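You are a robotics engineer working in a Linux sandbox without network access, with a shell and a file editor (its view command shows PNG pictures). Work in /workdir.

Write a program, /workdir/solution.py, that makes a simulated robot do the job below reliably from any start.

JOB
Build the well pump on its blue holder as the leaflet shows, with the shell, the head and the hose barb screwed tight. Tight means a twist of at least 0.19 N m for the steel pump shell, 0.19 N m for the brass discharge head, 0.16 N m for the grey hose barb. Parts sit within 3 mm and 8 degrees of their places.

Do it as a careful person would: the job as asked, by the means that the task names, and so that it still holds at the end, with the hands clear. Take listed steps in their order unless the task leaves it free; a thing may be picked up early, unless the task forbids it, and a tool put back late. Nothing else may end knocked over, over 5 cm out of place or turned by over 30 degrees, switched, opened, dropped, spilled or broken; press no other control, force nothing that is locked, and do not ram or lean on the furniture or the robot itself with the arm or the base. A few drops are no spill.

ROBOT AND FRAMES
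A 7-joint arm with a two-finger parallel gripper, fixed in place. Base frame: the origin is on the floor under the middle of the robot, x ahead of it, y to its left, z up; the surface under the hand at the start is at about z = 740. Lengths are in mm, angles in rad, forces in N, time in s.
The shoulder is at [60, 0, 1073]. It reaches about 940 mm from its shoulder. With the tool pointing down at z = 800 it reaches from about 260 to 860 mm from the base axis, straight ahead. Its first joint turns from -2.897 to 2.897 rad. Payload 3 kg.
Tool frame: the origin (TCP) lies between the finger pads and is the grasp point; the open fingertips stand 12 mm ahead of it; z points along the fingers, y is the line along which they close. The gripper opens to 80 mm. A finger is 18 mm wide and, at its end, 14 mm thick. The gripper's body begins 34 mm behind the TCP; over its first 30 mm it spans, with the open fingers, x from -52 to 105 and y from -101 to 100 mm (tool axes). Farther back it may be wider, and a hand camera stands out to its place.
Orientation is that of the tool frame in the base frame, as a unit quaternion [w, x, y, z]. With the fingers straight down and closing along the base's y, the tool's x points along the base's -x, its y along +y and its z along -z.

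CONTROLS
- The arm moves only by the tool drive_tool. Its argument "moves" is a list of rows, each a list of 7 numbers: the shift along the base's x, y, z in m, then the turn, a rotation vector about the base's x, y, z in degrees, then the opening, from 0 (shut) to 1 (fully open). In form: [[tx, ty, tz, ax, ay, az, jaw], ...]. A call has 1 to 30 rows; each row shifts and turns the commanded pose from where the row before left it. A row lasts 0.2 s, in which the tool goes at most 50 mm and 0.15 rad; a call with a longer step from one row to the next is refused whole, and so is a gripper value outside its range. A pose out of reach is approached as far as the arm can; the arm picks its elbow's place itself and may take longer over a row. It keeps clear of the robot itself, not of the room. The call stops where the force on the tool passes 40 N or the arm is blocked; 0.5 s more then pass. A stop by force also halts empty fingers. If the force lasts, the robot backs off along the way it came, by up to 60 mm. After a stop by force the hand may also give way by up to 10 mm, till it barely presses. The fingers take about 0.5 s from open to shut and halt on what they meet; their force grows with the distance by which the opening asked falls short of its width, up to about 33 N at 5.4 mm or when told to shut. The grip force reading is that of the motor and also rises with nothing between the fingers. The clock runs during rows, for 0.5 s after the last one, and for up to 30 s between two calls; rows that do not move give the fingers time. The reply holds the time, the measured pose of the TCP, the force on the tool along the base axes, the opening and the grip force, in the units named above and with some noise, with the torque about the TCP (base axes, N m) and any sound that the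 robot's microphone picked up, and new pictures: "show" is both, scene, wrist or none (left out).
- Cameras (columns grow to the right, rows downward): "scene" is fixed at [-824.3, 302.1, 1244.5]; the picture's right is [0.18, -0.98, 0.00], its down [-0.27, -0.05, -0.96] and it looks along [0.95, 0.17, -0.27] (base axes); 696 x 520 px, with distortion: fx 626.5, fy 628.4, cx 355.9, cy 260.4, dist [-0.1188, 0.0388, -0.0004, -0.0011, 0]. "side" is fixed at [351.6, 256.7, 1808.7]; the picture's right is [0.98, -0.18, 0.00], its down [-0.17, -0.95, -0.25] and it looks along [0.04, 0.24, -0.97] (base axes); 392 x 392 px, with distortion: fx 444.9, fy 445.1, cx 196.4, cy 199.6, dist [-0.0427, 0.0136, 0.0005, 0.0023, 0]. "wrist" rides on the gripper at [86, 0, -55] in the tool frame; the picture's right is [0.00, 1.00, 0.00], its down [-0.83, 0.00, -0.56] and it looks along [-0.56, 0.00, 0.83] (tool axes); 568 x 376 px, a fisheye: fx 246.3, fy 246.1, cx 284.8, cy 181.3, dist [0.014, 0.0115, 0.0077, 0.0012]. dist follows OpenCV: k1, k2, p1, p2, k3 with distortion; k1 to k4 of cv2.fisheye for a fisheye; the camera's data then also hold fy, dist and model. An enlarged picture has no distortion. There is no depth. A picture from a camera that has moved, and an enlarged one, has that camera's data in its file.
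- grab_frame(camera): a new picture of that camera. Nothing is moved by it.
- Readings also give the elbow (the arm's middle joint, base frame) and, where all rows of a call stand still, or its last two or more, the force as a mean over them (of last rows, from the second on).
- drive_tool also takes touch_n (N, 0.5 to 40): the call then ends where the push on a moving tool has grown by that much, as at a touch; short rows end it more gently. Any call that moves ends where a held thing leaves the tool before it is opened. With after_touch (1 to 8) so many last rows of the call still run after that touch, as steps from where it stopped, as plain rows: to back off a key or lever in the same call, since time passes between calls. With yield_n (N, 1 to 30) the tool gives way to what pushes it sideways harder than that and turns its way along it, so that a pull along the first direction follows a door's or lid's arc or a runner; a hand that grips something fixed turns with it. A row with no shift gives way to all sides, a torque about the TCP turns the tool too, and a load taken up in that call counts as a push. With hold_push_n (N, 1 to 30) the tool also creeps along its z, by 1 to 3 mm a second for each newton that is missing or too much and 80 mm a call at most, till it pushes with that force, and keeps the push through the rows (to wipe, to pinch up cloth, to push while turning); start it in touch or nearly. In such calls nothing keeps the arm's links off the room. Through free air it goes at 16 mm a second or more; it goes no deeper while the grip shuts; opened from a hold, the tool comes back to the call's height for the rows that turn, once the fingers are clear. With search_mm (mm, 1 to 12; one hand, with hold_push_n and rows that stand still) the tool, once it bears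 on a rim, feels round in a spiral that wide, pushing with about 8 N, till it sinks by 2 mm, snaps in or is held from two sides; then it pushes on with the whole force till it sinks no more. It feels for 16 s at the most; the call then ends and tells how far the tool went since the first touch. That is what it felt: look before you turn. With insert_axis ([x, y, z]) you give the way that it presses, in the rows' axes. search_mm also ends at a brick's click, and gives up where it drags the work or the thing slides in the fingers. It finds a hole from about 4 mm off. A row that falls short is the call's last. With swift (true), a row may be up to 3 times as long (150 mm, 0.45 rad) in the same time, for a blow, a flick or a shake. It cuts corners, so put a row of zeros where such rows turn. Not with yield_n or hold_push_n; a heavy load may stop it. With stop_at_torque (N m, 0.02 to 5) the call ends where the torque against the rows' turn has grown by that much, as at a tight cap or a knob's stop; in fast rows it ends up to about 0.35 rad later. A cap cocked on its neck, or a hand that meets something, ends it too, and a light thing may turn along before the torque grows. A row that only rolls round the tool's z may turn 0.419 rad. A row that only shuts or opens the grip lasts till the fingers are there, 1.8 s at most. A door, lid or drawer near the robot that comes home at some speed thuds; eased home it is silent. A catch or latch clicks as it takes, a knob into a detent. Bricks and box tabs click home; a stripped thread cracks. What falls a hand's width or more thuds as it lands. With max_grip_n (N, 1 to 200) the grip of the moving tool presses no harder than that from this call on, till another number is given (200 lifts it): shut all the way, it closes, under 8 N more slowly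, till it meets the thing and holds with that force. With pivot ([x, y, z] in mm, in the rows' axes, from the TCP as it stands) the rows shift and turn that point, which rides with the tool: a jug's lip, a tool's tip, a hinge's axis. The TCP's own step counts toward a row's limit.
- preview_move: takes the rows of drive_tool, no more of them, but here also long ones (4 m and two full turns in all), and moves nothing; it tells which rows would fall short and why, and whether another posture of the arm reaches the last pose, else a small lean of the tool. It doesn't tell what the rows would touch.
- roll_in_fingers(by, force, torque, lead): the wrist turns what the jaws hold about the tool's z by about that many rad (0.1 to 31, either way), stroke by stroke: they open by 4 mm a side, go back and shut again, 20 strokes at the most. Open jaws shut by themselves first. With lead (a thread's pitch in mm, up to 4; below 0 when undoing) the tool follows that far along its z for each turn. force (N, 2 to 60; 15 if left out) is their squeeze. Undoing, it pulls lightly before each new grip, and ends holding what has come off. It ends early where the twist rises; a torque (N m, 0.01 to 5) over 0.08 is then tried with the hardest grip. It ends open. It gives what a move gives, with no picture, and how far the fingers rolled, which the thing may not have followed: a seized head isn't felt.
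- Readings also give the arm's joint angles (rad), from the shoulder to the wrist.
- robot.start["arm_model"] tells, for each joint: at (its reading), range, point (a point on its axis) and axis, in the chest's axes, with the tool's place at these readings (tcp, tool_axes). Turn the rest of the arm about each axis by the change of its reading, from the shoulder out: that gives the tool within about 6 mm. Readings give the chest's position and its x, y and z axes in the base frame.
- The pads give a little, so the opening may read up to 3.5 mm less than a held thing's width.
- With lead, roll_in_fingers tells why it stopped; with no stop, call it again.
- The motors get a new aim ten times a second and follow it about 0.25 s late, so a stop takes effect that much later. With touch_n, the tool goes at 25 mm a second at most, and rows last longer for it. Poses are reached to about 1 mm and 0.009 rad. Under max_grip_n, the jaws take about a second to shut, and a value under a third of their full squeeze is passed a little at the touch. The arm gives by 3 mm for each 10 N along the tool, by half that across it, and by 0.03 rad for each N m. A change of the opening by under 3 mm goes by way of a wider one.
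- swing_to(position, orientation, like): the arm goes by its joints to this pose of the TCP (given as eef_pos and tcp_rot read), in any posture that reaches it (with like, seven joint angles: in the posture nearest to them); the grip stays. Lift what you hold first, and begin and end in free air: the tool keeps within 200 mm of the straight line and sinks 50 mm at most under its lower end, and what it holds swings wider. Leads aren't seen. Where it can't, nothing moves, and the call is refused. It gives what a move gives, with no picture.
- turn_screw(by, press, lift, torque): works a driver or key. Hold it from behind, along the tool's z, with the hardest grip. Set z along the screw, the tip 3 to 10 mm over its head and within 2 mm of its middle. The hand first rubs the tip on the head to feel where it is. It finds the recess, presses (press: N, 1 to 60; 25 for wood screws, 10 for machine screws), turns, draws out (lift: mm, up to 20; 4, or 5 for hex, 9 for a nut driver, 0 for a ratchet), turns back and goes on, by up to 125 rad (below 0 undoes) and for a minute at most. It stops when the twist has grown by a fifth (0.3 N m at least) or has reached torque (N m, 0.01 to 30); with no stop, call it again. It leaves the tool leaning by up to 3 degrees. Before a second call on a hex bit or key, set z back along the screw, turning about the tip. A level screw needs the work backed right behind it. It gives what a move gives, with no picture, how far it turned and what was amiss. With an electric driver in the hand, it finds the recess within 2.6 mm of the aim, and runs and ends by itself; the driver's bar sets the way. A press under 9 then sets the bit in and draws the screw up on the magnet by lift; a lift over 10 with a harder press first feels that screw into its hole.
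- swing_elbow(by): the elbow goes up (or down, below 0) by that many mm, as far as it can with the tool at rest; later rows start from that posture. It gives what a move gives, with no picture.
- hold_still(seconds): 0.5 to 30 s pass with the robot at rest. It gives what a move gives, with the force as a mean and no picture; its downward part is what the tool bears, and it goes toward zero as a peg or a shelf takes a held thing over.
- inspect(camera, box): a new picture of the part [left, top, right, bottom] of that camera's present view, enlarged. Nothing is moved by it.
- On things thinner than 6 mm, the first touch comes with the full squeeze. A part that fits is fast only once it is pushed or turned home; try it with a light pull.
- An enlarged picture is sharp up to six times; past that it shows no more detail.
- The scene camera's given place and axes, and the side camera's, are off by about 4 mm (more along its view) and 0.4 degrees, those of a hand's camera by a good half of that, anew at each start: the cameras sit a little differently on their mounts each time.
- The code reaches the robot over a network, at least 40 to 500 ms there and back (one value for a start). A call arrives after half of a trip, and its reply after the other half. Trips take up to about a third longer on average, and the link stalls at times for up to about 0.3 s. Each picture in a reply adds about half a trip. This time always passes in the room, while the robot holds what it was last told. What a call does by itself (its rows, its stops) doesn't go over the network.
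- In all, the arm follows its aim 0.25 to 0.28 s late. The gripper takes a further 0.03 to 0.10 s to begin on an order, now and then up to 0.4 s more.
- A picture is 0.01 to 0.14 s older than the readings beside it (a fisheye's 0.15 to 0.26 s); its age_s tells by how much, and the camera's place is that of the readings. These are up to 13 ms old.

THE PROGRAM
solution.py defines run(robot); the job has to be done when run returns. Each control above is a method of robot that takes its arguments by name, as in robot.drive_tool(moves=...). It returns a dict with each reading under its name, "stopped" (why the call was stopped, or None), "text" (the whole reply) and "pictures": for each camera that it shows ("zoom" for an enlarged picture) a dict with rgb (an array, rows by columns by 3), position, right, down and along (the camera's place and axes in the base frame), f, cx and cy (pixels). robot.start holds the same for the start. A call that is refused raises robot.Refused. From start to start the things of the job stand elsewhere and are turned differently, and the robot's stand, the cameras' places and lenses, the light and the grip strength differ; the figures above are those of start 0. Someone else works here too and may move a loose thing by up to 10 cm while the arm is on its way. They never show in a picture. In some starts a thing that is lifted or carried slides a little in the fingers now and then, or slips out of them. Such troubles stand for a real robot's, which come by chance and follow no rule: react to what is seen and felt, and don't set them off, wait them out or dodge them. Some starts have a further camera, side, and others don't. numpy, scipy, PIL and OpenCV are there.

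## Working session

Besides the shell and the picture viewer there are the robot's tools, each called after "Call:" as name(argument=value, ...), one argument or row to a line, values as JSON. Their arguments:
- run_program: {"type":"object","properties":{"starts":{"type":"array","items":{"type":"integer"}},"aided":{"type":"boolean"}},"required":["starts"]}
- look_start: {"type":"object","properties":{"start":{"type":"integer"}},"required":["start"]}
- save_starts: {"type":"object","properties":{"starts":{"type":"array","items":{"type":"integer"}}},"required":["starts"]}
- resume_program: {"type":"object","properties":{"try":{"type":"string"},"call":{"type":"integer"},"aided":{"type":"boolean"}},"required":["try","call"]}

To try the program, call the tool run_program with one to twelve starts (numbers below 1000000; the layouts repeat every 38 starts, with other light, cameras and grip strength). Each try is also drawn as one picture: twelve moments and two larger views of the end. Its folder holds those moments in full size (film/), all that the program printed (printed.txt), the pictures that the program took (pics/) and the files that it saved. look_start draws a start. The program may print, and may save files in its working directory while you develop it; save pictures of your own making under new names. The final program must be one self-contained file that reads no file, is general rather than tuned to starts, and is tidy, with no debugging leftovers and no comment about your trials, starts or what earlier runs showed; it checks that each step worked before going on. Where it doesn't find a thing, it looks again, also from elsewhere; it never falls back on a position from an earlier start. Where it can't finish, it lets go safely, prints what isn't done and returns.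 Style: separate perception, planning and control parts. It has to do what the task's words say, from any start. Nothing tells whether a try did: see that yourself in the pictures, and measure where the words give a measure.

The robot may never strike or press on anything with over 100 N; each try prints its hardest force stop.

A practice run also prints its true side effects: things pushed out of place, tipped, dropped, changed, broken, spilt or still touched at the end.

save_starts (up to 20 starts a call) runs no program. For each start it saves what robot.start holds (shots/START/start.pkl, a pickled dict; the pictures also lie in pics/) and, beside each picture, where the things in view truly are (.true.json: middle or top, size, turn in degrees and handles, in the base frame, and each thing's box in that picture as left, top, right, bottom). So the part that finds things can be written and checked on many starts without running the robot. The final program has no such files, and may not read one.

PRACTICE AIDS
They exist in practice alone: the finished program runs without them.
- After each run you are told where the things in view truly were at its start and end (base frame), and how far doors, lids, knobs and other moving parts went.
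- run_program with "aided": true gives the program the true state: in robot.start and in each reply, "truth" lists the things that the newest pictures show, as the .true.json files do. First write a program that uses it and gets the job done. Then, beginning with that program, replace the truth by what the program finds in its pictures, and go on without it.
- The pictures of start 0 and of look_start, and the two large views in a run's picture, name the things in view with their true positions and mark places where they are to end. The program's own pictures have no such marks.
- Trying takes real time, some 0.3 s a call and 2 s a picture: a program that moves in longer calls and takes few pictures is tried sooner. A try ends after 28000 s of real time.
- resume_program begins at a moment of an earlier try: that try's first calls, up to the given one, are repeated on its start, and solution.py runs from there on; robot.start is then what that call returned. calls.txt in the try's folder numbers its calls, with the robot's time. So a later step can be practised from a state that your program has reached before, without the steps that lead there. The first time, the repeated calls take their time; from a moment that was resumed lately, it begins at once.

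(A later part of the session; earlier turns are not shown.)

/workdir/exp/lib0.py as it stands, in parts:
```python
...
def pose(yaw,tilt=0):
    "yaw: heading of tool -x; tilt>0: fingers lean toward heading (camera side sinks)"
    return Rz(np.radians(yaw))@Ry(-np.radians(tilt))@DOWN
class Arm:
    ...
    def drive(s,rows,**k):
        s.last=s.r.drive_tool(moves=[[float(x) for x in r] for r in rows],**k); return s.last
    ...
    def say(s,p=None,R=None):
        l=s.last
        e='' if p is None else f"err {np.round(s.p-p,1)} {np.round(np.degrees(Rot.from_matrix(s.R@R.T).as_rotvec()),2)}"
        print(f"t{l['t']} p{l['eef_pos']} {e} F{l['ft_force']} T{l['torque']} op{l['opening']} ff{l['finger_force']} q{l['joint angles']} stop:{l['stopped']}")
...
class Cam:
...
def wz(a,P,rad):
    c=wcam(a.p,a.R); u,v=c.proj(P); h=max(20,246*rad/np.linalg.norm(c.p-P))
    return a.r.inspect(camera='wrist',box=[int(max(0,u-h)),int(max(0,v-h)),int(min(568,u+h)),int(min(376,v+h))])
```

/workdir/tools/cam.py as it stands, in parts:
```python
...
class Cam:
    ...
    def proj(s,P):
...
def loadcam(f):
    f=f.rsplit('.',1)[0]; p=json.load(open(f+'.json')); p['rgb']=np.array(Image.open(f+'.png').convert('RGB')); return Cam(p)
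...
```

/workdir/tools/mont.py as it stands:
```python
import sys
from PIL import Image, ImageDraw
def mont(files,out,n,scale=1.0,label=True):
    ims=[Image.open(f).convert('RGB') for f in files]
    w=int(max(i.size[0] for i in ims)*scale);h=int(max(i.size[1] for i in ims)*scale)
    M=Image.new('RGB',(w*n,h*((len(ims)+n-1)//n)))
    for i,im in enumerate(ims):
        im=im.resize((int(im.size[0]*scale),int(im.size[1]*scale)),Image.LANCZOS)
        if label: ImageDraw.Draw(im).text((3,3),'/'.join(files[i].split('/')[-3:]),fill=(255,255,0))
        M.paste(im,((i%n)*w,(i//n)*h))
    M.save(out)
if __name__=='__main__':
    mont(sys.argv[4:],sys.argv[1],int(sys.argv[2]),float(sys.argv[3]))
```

View /tmp/a.png

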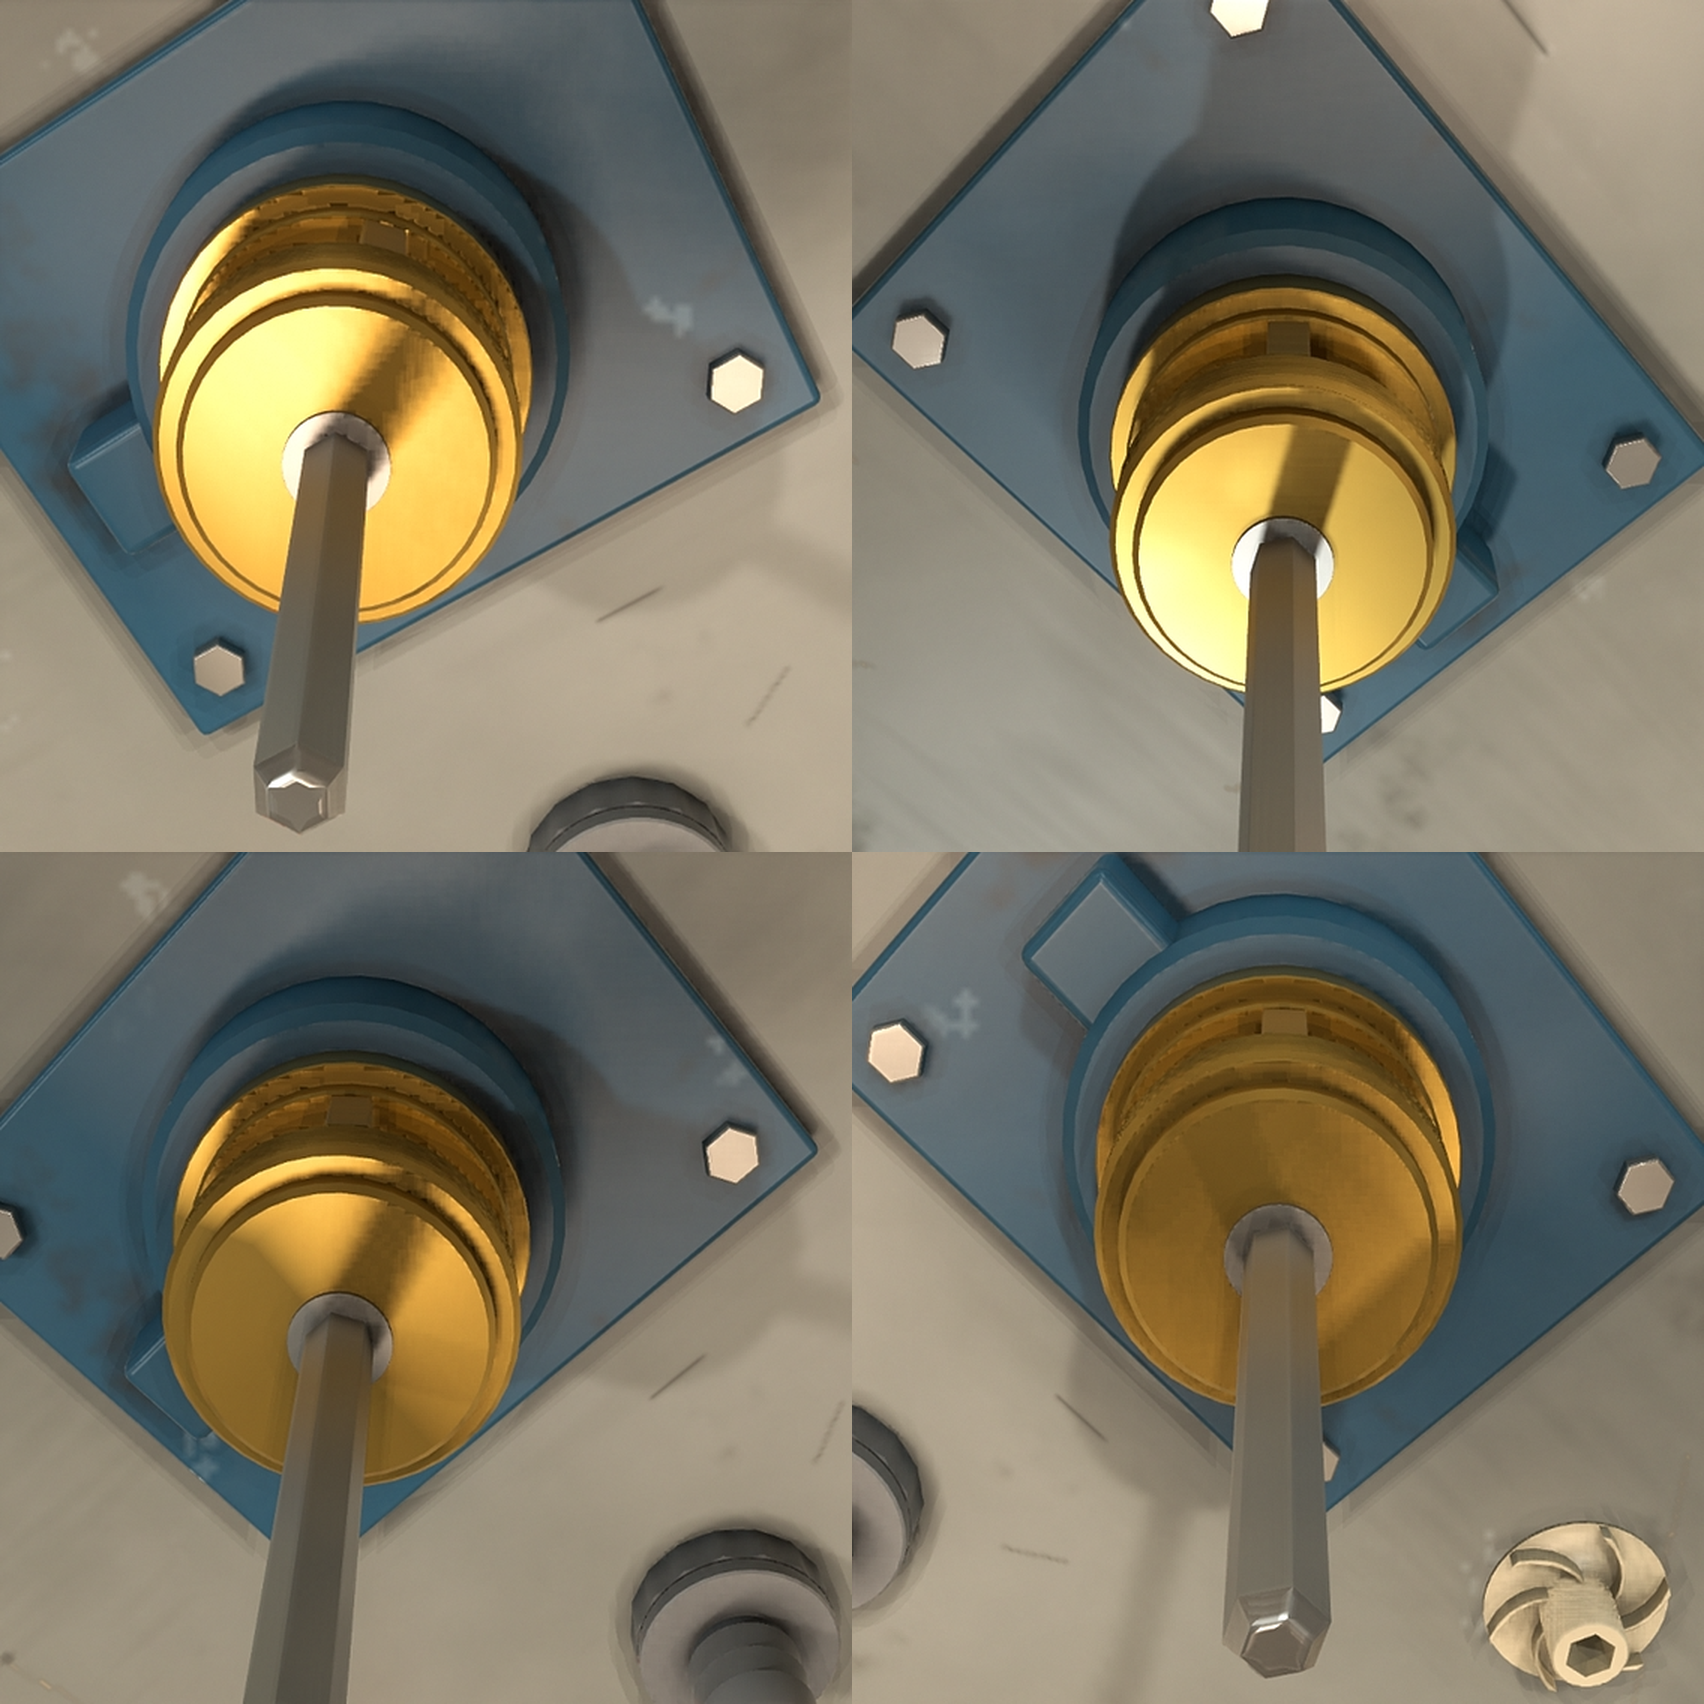

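```bash
cd /workdir; python3 - <<'E'
import sys; sys.path.insert(0,'tools')
from cam import *
from scipy.optimize import least_squares
from scipy.spatial.transform import Rotation as Rot
C={f:loadcam(f'runs/004_start10/pics/{f}_zoom.png') for f in ['009','019','027','036','007','017','025','005']}
def m(u,v,ox,oy): return ((u-ox+.5)/1.5-.5,(v-oy+.5)/1.5-.5)
def n(u,v,ox,oy): return ((u-ox+.5)/.72-.5,(v-oy+.5)/.72-.5)
obs=[('009','w',m(336,461,0,0)),('009','t',m(297,803,0,0)),('009','b1',m(735,383,0,0)),('009','b2',m(219,669,0,0)),
('019','w',m(1283,566,852,0)),('019','b4',m(920,341,852,0)),('019','b2',m(1632,462,852,0)),
('027','w',m(339,1341,0,852)),('027','b1',m(732,1154,0,852)),
('036','w',m(1279,1256,852,852)),('036','t',m(1278,1648,852,852)),('036','b2',m(895,1051,852,852)),('036','b4',m(1645,1186,852,852)),
('007','t',n(602,108,501,0)),('017','t',n(706,589,501,408)),('025','t',n(75,897,0,816))]
def pts(x):
    hx,hy,a,zw,zt,bx,by,zb=x[6:14]; c,s=np.cos(a),np.sin(a)
    f=lambda u,v,z:np.array([hx+c*u-s*v,hy+s*u+c*v,z])
    return dict(w=f(0,0,zw),t=f(0,0,zt),b1=f(-bx,by,zb),b2=f(bx,by,zb),b3=f(bx,-by,zb),b4=f(-bx,-by,zb))
import copy
def cal(c,x):
    d=copy.copy(c); d.p=c.p+x[:3]@c.R; d.R=Rot.from_rotvec(x[3:6]).as_matrix()@c.R; return d
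def res(x):
    P=pts(x); return np.r_[np.concatenate([cal(C[f],x).proj(P[k])-uv for f,k,uv in obs]),x[:3]/3,x[3:6]/.005]
r=least_squares(res,[0,0,0,0,0,0,310,546,0,810,905,50,38,751],loss='soft_l1')
print(r.x.round(4)); print(res(r.x)[:-6].reshape(-1,2).round(1))
print(np.sqrt(np.diag(np.linalg.inv(r.jac.T@r.jac))).round(4))
E
```

```text
[ 1.420000e-02  2.726100e+00  2.147400e+00 -4.500000e-03 -1.800000e-03
 -1.400000e-03  3.155440e+02  5.391650e+02 -3.600000e-03  8.155791e+02
  9.069541e+02  4.886470e+01  3.703290e+01  7.521250e+02]
[[-0.   2. ]
 [ 0.3 -0.9]
 [ 0.7 -0.2]
 [ 0.1 -1.3]
 [-0.9 -0.6]
 [-1.8  0.4]
 [-0.7  0.9]
 [ 0.3  0.1]
 [-0.1  0.4]
 [ 0.1 -0.4]
 [-1.  -0.9]
 [ 1.2 -0.1]
 [ 1.2 -0.6]
 [-1.2  0.4]
 [-0.  -0.2]
 [ 1.4  0.7]]
[4.5400e-01 2.4774e+00 3.5572e+00 3.4000e-03 3.0000e-03 4.4000e-03
 9.2000e-02 1.1580e-01 5.7000e-03 4.0919e+00 4.1591e+00 2.8730e-01
 2.7700e-01 4.1039e+00]
```

```bash
cd /workdir; cat >> exp/lib0.py <<'E'
class Arm2(Arm):
    def __init__(s,robot):
        super().__init__(robot); s.sync()
    def sync(s): s.ap=s.p; s.aR=s.R
    def go(s,p,R=None,jaw=None,step=40,astep=0.13,pause=1,quiet=False,**k):
        if jaw is not None: s.jaw=jaw
        k.setdefault('show','none')
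        R=s.aR if R is None else R; p=np.array(p,float)
        d=p-s.ap; rv=Rot.from_matrix(R@s.aR.T).as_rotvec()
        n=int(max(1,np.ceil(np.linalg.norm(d)/step),np.ceil(np.linalg.norm(rv)/astep)))
        rows=[[*(d/n/1000),*np.degrees(rv/n),s.jaw]]*n+[[0]*6+[s.jaw]]*pause
        for i in range(0,len(rows),30):
            s.drive(rows[i:i+30],**k)
            if s.last['stopped']: break
        if s.last['stopped'] or 'hold_push_n' in k or 'yield_n' in k: s.sync()
        else: s.ap=p; s.aR=R
        if not quiet: s.say(p,R)
        return s.last
    def settle(s,p,R=None,tol=.45,n=8):
        p=np.array(p,float); R=s.aR if R is None else R
        s.go(p,R,quiet=True)
        for i in range(n):
            e=p-s.p; w=Rot.from_matrix(R@s.R.T).as_rotvec()
            if np.hypot(*e[:2])<tol and abs(e[2])<1 and np.linalg.norm(w)<.007: break
            s.go(s.ap+.6*e,Rot.from_rotvec(w*(.6 if np.linalg.norm(w)>.007 else 0)).as_matrix()@s.aR,quiet=True,pause=0)
        print('settle',i,end=' '); s.say(p,R); s.ap=p; s.aR=R
    def rel(s,d,**k): return s.go(s.ap+d,**k)
    def grip(s,mm,**k): return s.go(s.ap,jaw=min(1,mm/80),pause=2,**k)
    def txt(s): print('   |',' | '.join(l for l in s.last['text'].split('\n') if not l.startswith(('chest','joint','elbow','t:','eef','tcp_rot','ft_force','torque:','opening','finger_force'))))
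def sz(a,P,half=35):
    uv=Cam(SCENE).proj(P); return a.r.inspect(camera='scene',box=[int(x) for x in np.r_[uv-half,uv+half]])
E
cat exp/lib0.py - > solution.py <<'E'
def run(robot):
    global SCENE; SCENE=robot.start['pictures']['scene']
    a=Arm2(robot); H=np.array([315.5,539.2]); log=[]
    a.go([*H,960],pose(60),jaw=0)
    a.settle([*H,930]); a.go([*H,905],touch_n=3,step=1); a.txt()
    a.last=robot.hold_still(seconds=1); a.say()
    a.go([*H,960]); a.go([390,500,960]); a.settle([390,500,765]); a.go([390,500,745],touch_n=3,step=1); a.txt()
    a.last=robot.hold_still(seconds=1); a.say()
    a.go([390,500,980],jaw=1)
    for yaw,tilt,back,z in ((60,0,0,980),(140,0,0,980),(-40,0,0,980),(-110,0,0,980),(-110,-25,0,1000),(-40,20,30,940),(20,40,120,900),(60,55,150,880),(110,40,120,900),(60,55,110,930)):
        u=np.array([np.cos(np.radians(yaw)),np.sin(np.radians(yaw))])
        a.go([*a.p[:2],1000]); a.go([*(H-back*u),1000],pose(yaw,tilt)); a.go([*(H-back*u),z],pause=2)
        for P,r in (([*H,775],85),([*H,800],45),([*H,895],20)):
            try:
                p=wz(a,np.array(P),r)['pictures']['zoom']; log.append((p,a.p,a.R))
            except Exception as e: print(e)
    pickle.dump(log,open('holder.pkl','wb'))
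E
```

```text
(no output)
```

Call:
run_program(
  starts=[10],
)

```text
start 10: the program ran to its end; ended at 89 s after 86 calls; force stops 9, the hardest at 60 N; side effects: none; picture: runs/006_start10/film.png
truly, at the start (base frame, mm): intake screen middle [564.0, 541.0, 751.0], turned -106.0 degrees; cream impeller middle [142.0, 591.0, 750.0], turned 176.0 degrees; black diffuser middle [62.0, 346.0, 752.0], turned 171.0 degrees; cream impeller middle [475.0, 516.0, 750.0], turned 20.0 degrees; black diffuser middle [134.0, 318.0, 752.0], turned 179.0 degrees; cream impeller middle [72.0, 427.0, 750.0], turned -60.0 degrees; black diffuser middle [75.0, 527.0, 752.0], turned 45.0 degrees; cream impeller middle [203.0, 561.0, 750.0], turned 72.0 degrees; black diffuser middle [217.0, 442.0, 752.0], turned -87.0 degrees; green top bearing middle [434.0, 443.0, 750.0], turned -3.0 degrees; orange check poppet middle [411.0, 627.0, 752.0], turned 16.0 degrees; steel pump shell middle [595.0, 672.0, 794.0], turned 157.0 degrees; brass discharge head middle [347.0, 356.0, 762.0], turned -176.0 degrees; grey hose barb middle [323.0, 652.0, 762.0], turned -142.0 degrees
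truly, at the end (base frame, mm): intake screen middle [564.0, 541.0, 751.0], turned -106.0 degrees; cream impeller middle [142.0, 591.0, 750.0], turned 176.0 degrees; black diffuser middle [62.0, 346.0, 752.0], turned 171.0 degrees; cream impeller middle [475.0, 516.0, 750.0], turned 20.0 degrees; black diffuser middle [134.0, 318.0, 752.0], turned 179.0 degrees; cream impeller middle [72.0, 427.0, 750.0], turned -60.0 degrees; black diffuser middle [75.0, 527.0, 752.0], turned 45.0 degrees; cream impeller middle [203.0, 561.0, 750.0], turned 72.0 degrees; black diffuser middle [217.0, 442.0, 752.0], turned -87.0 degrees; green top bearing middle [434.0, 443.0, 750.0], turned -3.0 degrees; orange check poppet middle [411.0, 627.0, 752.0], turned 16.0 degrees; steel pump shell middle [595.0, 672.0, 794.0], turned 157.0 degrees; brass discharge head middle [347.0, 356.0, 762.0], turned -176.0 degrees; grey hose barb middle [323.0, 652.0, 762.0], turned -142.0 degrees; well pump leaflet middle [294.0, 814.0, 873.0], turned 6.0 degrees; blue tape reel middle [-100.0, 403.0, 748.0], turned 0.0 degrees
T[0.0, -0.01, -0.02] op80.2 ff0.1 q[2.363, 1.438, -1.707, 1.735, 1.026, 1.571, 1.061] stop:None
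t64.6 p[293.6, 559.7, 940.2] err [1.1 1.2 0.2] [-5.62  0.58 11.94] F[-0.6, 0.4, -1.0] T[0.01, -0.03, 0.03] op80.2 ff0.0 q[2.382, 1.443, -1.59, 1.784, 1.051, 1.454, 1.096] stop:None
t66.1 p[295.3, 562.3, 1001.8] err [1.7 2.6 1.8] [-5.64  0.59 12.05] F[-0.3, 0.2, 0.0] T[0.04, -0.01, -0.02] op80.2 ff0.0 q[2.363, 1.382, -1.67, 1.728, 0.977, 1.532, 1.086] stop:None
t70.4 p[202.5, 499.7, 999.3] err [-0.2  1.5 -0.7] [-6.73 -5.94  9.44] F[0.0, 0.3, -0.3] T[-0.01, -0.01, 0.04] op80.2 ff0.1 q[2.227, -0.087, -0.799, 2.435, -1.21, 0.766, 1.77] stop:None
t72.0 p[204.4, 499.4, 900.5] err [1.7 1.2 0.5] [-6.73 -5.94  9.44] F[0.3, -0.6, -0.3] T[-0.03, -0.03, 0.0] op80.2 ff0.1 q[2.201, 0.239, -0.829, 2.426, -1.283, 0.492, 2.002] stop:None
t73.8 p[205.4, 502.7, 999.9] err [ 1.   3.3 -0.1] [-7.14 -5.79  9.8 ] F[-0.8, 0.7, 0.1] T[0.01, -0.01, 0.03] op80.2 ff0.0 q[2.204, -0.075, -0.785, 2.424, -1.196, 0.756, 1.749] stop:None
t75.8 p[241.3, 410.1, 1000.9] err [0.8 0.8 0.9] [ -2.67 -10.9    7.36] F[0.7, -0.7, 0.3] T[0.01, 0.01, -0.02] op80.2 ff0.0 q[2.084, -0.595, -1.072, 2.754, -2.464, 0.487, 1.869] stop:None
t77.3 p[240.5, 413.7, 880.7] err [0.  4.4 0.7] [ -2.64 -10.94   7.06] F[-0.4, 0.3, 0.2] T[-0.03, 0.0, 0.01] op80.2 ff0.0 q[2.599, -0.916, -1.754, 2.772, -2.813, 0.876, 1.791] stop:None
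t79.3 p[239.6, 416.5, 1001.8] err [-0.9  2.8  1.8] [ -2.74 -10.88   7.18] F[0.0, -0.5, -0.2] T[0.01, 0.0, -0.02] op80.2 ff0.0 q[2.29, -0.953, -1.309, 2.803, -2.375, 0.747, 1.499] stop:None
t82.2 p[357.1, 428.0, 1000.0] err [0.6 1.6 0. ] [ 5.93 -6.84  9.74] F[0.2, -0.4, -0.2] T[-0.03, 0.01, 0.0] op80.2 ff0.1 q[2.358, -1.314, -1.559, 2.438, -1.082, 0.674, -0.677] stop:None
t83.8 p[357.7, 427.8, 899.2] err [ 1.2  1.4 -0.8] [ 5.93 -6.96  9.59] F[-0.5, 0.9, 0.0] T[0.0, -0.01, 0.05] op80.2 ff0.1 q[2.438, -1.335, -1.82, 2.416, -1.269, 0.513, -0.684] stop:None
t85.5 p[360.3, 430.3, 999.1] err [ 2.6  2.5 -0.9] [ 5.79 -6.87  9.76] F[0.2, 0.2, 0.0] T[-0.01, 0.01, -0.01] op80.2 ff0.0 q[2.368, -1.316, -1.564, 2.426, -1.084, 0.675, -0.679] stop:None
t87.7 p[262.3, 445.4, 1001.0] err [1.8 1.5 1. ] [ -2.72 -10.8    7.04] F[1.0, 0.8, -0.6] T[-0.02, 0.0, 0.03] op80.2 ff0.1 q[2.436, -1.183, -1.45, 2.726, -2.398, 0.897, 1.304] stop:None
t89.0 p[261.9, 445.5, 932.9] err [1.4 1.6 2.9] [ -2.72 -10.8    7.04] F[-0.9, 0.4, 0.1] T[0.02, -0.02, 0.02] op80.2 ff0.0 q[2.529, -1.201, -1.66, 2.712, -2.632, 0.922, 1.41] stop:None
```

```bash
cd /workdir; head -34 runs/006_start10/printed.txt | cut -c1-330; ls runs/006_start10
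```

```text
t3.4 p[315.7, 538.8, 960.2] err [ 0.2 -0.4  0.2] [-0.02  0.26  0.1 ] F[-0.5, 1.0, 0.2] T[0.03, 0.0, 0.03] op0.3 ff19.7 q[0.663, 0.304, 0.487, 2.009, -0.18, 0.871, 0.199] stop:None
settle 7 t10.7 p[315.7, 538.7, 929.9] err [ 0.2 -0.5 -0.1] [0.14 0.21 0.  ] F[0.2, 0.1, -1.2] T[-0.01, -0.02, 0.04] op0.3 ff19.6 q[0.675, 0.354, 0.471, 2.026, -0.215, 0.808, 0.223] stop:None
t14.2 p[316.2, 539.4, 918.3] err [ 0.7  0.2 13.3] [-0.02  0.26  0.  ] F[0.4, -0.4, 1.2] T[0.02, 0.02, 0.0] op0.3 ff21.0 q[0.682, 0.377, 0.464, 2.03, -0.229, 0.787, 0.232] stop:stopped in row 15: the force on the tool changed by as much as was asked; the commanded pose now lies on the row's line, as far along as the tool got
   | stopped in row 15: the force on the tool changed by as much as was asked; the commanded pose now lies on the row's line, as far along as the tool got
t15.7 p[316.2, 539.4, 918.3]  F[0.2, 0.2, 0.3] T[0.01, 0.02, -0.03] op0.3 ff19.7 q[0.682, 0.377, 0.464, 2.03, -0.229, 0.787, 0.232] stop:None
t16.9 p[314.4, 539.4, 960.8] err [-1.1  0.2  0.8] [ 0.16 -0.04 -0.  ] F[-0.1, -0.1, 1.0] T[0.03, 0.03, -0.02] op0.3 ff19.4 q[0.665, 0.304, 0.489, 2.009, -0.178, 0.871, 0.202] stop:None
t18.3 p[389.4, 498.6, 960.1] err [-0.6 -1.4  0.1] [ 0.1   0.06 -0.  ] F[-0.2, -0.2, 0.3] T[-0.01, 0.01, 0.01] op0.3 ff19.8 q[0.564, 0.302, 0.445, 2.004, -0.162, 0.871, 0.047] stop:None
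settle 7 t26.7 p[392.6, 512.0, 860.8] err [ 2.6 12.  95.8] [7.24 5.37 3.14] F[-0.2, 1.3, -0.8] T[-0.03, -0.02, -0.02] op0.3 ff0.0 q[0.492, 0.522, 0.487, 2.025, -0.14, 0.616, -0.072] stop:stopped in row 2: the force on the tool passed its limit at 46 N (the readings are from after the stop); the commanded pose is now the measured
t27.6 p[393.4, 511.4, 861.2] err [  3.4  11.4 116.2] [6.76 4.83 2.83] F[1.0, 0.2, 0.9] T[0.02, 0.13, -0.04] op0.3 ff0.0 q[0.501, 0.52, 0.478, 2.025, -0.15, 0.614, -0.056] stop:stopped in row 2: the force on the tool changed by as much as was asked; the commanded pose now lies on the row's line, as far along as the tool got
   | stops so far: 9, the hardest at 60 N | stopped in row 2: the force on the tool changed by as much as was asked; the commanded pose now lies on the row's line, as far along as the tool got
t29.2 p[393.4, 511.4, 861.3]  F[-0.1, 0.4, 0.4] T[0.01, 0.08, 0.0] op0.3 ff0.0 q[0.503, 0.518, 0.476, 2.025, -0.152, 0.614, -0.056] stop:None
t30.6 p[391.5, 500.8, 979.1] err [ 1.5  0.8 -0.9] [ 0.32 -0.08  0.14] F[0.1, 0.4, -0.6] T[0.0, -0.01, 0.03] op80.2 ff0.0 q[0.41, 0.278, 0.571, 2.025, -0.007, 0.834, -0.133] stop:None
t31.6 p[393.3, 500.6, 999.7] err [ 1.8 -0.2 -0.3] [ 0.22 -0.14 -0.02] F[-0.2, 0.0, 0.0] T[-0.02, 0.02, 0.0] op80.2 ff0.1 q[0.403, 0.248, 0.578, 2.002, 0.01, 0.883, -0.143] stop:None
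t32.9 p[315.7, 540.0, 999.0] err [ 0.2  0.8 -1. ] [-0.1  -0.06  0.41] F[-0.4, -0.1, -0.8] T[0.03, -0.01, -0.04] op80.2 ff0.1 q[0.579, 0.262, 0.583, 1.97, -0.176, 0.958, 0.194] stop:None
t34.1 p[315.6, 540.6, 980.0] err [0.1 1.4 0. ] [0.   0.   0.41] F[0.2, -1.0, 0.7] T[-0.02, 0.0, -0.02] op80.2 ff0.1 q[0.586, 0.29, 0.574, 1.986, -0.197, 0.918, 0.208] stop:None
t35.4 p[315.1, 541.0, 999.8] err [-0.5  0.4 -0.2] [0.   0.   0.41] F[-0.3, 0.9, 0.3] T[-0.01, -0.02, -0.03] op80.2 ff0.2 q[0.581, 0.262, 0.583, 1.969, -0.175, 0.96, 0.194] stop:None
t38.4 p[315.2, 541.0, 1000.8] err [-0.3  1.8  0.8] [ 0.07 -0.15  0.12] F[-0.6, -0.6, -0.6] T[0.01, -0.02, 0.03] op80.2 ff0.0 q[0.422, 0.297, 0.756, 1.963, -0.248, 0.974, -1.147] stop:None
t39.6 p[314.1, 539.7, 979.7] err [-1.4  0.5 -0.3] [ 0.07 -0.15  0.01] F[-0.9, 0.5, -0.4] T[0.04, 0.02, 0.03] op80.2 ff0.1 q[0.433, 0.325, 0.744, 1.99, -0.276, 0.929, -1.127] stop:None
t40.9 p[313.3, 540.9, 999.8] err [-0.8  1.2 -0.2] [ 0.07 -0.15  0.01] F[0.0, -0.7, -0.1] T[0.01, 0.03, 0.01] op80.2 ff0.0 q[0.424, 0.295, 0.757, 1.969, -0.248, 0.97, -1.143] stop:None
t46.7 p[316.2, 540.1, 1000.1] err [0.7 0.9 0.1] [ 0.07 -0.15  0.23] F[-0.6, 0.7, -0.8] T[0.0, 0.02, 0.02] op80.2 ff0.0 q[0.768, 0.236, 0.379, 1.972, -0.108, 0.951, 1.897] stop:None
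t47.9 p[315.6, 539.6, 980.4] err [0.1 0.4 0.4] [ 0.07 -0.15  0.27] F[-0.7, 0.3, 0.3] T[0.02, 0.0, 0.02] op80.2 ff0.1 q[0.773, 0.26, 0.375, 1.993, -0.122, 0.908, 1.904] stop:None
t49.2 p[317.0, 539.6, 1000.6] err [1.4 0.  0.6] [ 0.07 -0.15  0.23] F[1.1, 0.2, 0.1] T[0.01, 0.02, -0.01] op80.2 ff0.0 q[0.768, 0.234, 0.379, 1.972, -0.108, 0.953, 1.894] stop:None
t52.9 p[317.8, 539.8, 999.2] err [ 2.3  0.6 -0.8] [-0.09 -0.07 12.94] F[-0.2, 0.0, 1.0] T[-0.01, 0.0, -0.03] op80.2 ff0.0 q[2.243, 1.588, -1.866, 1.859, 1.499, 1.859, 2.07] stop:None
t54.8 p[316.5, 540.2, 980.4] err [1.  1.  0.4] [-0.09 -0.07 12.78] F[-0.1, 0.1, -0.6] T[-0.03, 0.0, -0.01] op80.2 ff0.1 q[2.264, 1.583, -1.822, 1.878, 1.503, 1.813, 2.073] stop:None
t56.1 p[318.2, 542.3, 1000.8] err [1.7 2.1 0.8] [-0.09 -0.07 12.78] F[0.9, 0.4, -0.1] T[0.03, 0.01, 0.01] op80.2 ff0.1 q[2.22, 1.637, -1.901, 1.848, 1.541, 1.906, 2.073] stop:None
t57.6 p[317.4, 540.8, 1000.5] err [1.9 1.6 0.5] [-4.54 -3.74 12.01] F[-0.3, -0.6, 0.7] T[0.01, 0.02, 0.01] op80.2 ff0.1 q[2.431, 1.62, -1.815, 2.157, 1.785, 1.574, 1.998] stop:None
t58.8 p[317.3, 540.9, 1000.4] err [1.8 1.7 0.4] [-4.61 -3.65 12.03] F[-0.4, -0.2, -0.4] T[-0.03, 0.02, 0.02] op80.2 ff0.1 q[2.431, 1.62, -1.815, 2.157, 1.785, 1.574, 1.998] stop:None
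t60.3 p[318.7, 542.5, 1000.5] err [1.4 1.6 0.5] [-4.61 -3.65 12.03] F[0.1, 0.3, 0.7] T[0.02, 0.05, 0.01] op80.2 ff0.2 q[2.426, 1.618, -1.813, 2.15, 1.785, 1.573, 1.998] stop:None
t63.2 p[294.1, 560.0, 1000.6] err [1.6 1.5 0.6] [-5.68  0.48 12.06] F[0.4, 0.5, 0.6] T[0.0, -0.01, -0.02] op80.2 ff0.1 q[2.363, 1.438, -1.707, 1.735, 1.026, 1.571, 1.061] stop:None
t64.6 p[293.6, 559.7, 940.2] err [1.1 1.2 0.2] [-5.62  0.58 11.94] F[-0.6, 0.4, -1.0] T[0.01, -0.03, 0.03] op80.2 ff0.0 q[2.382, 1.443, -1.59, 1.784, 1.051, 1.454, 1.096] stop:None
t66.1 p[295.3, 562.3, 1001.8] err [1.7 2.6 1.8] [-5.64  0.59 12.05] F[-0.3, 0.2, 0.0] T[0.04, -0.01, -0.02] op80.2 ff0.0 q[2.363, 1.382, -1.67, 1.728, 0.977, 1.532, 1.086] stop:None
t70.4 p[202.5, 499.7, 999.3] err [-0.2  1.5 -0.7] [-6.73 -5.94  9.44] F[0.0, 0.3, -0.3] T[-0.01, -0.01, 0.04] op80.2 ff0.1 q[2.227, -0.087, -0.799, 2.435, -1.21, 0.766, 1.77] stop:None
t72.0 p[204.4, 499.4, 900.5] err [1.7 1.2 0.5] [-6.73 -5.94  9.44] F[0.3, -0.6, -0.3] T[-0.03, -0.03, 0.0] op80.2 ff0.1 q[2.201, 0.239, -0.829, 2.426, -1.283, 0.492, 2.002] stop:None
t73.8 p[205.4, 502.7, 999.9] err [ 1.   3.3 -0.1] [-7.14 -5.79  9.8 ] F[-0.8, 0.7, 0.1] T[0.01, -0.01, 0.03] op80.2 ff0.0 q[2.204, -0.075, -0.785, 2.424, -1.196, 0.756, 1.749] stop:None
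calls.txt
film
film.png
holder.pkl
pics
printed.txt
solution.py
```

View /workdir/runs/006_start10/film.png

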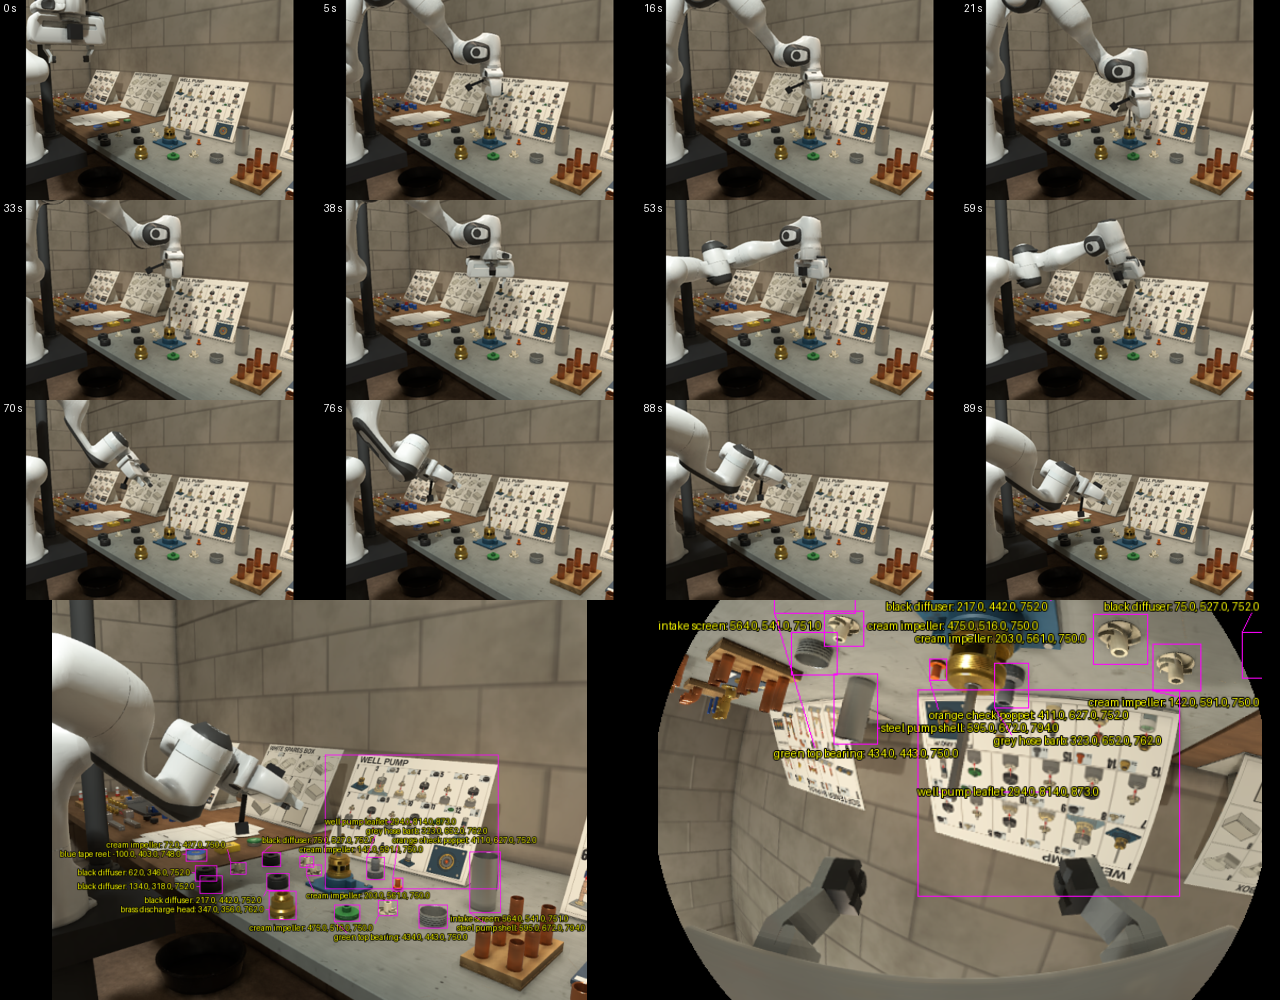

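```bash
cd /workdir; python3 tools/mont.py /tmp/a.png 6 0.58 $(ls runs/006_start10/pics/*zoom.png)
```

```text
(no output)
```

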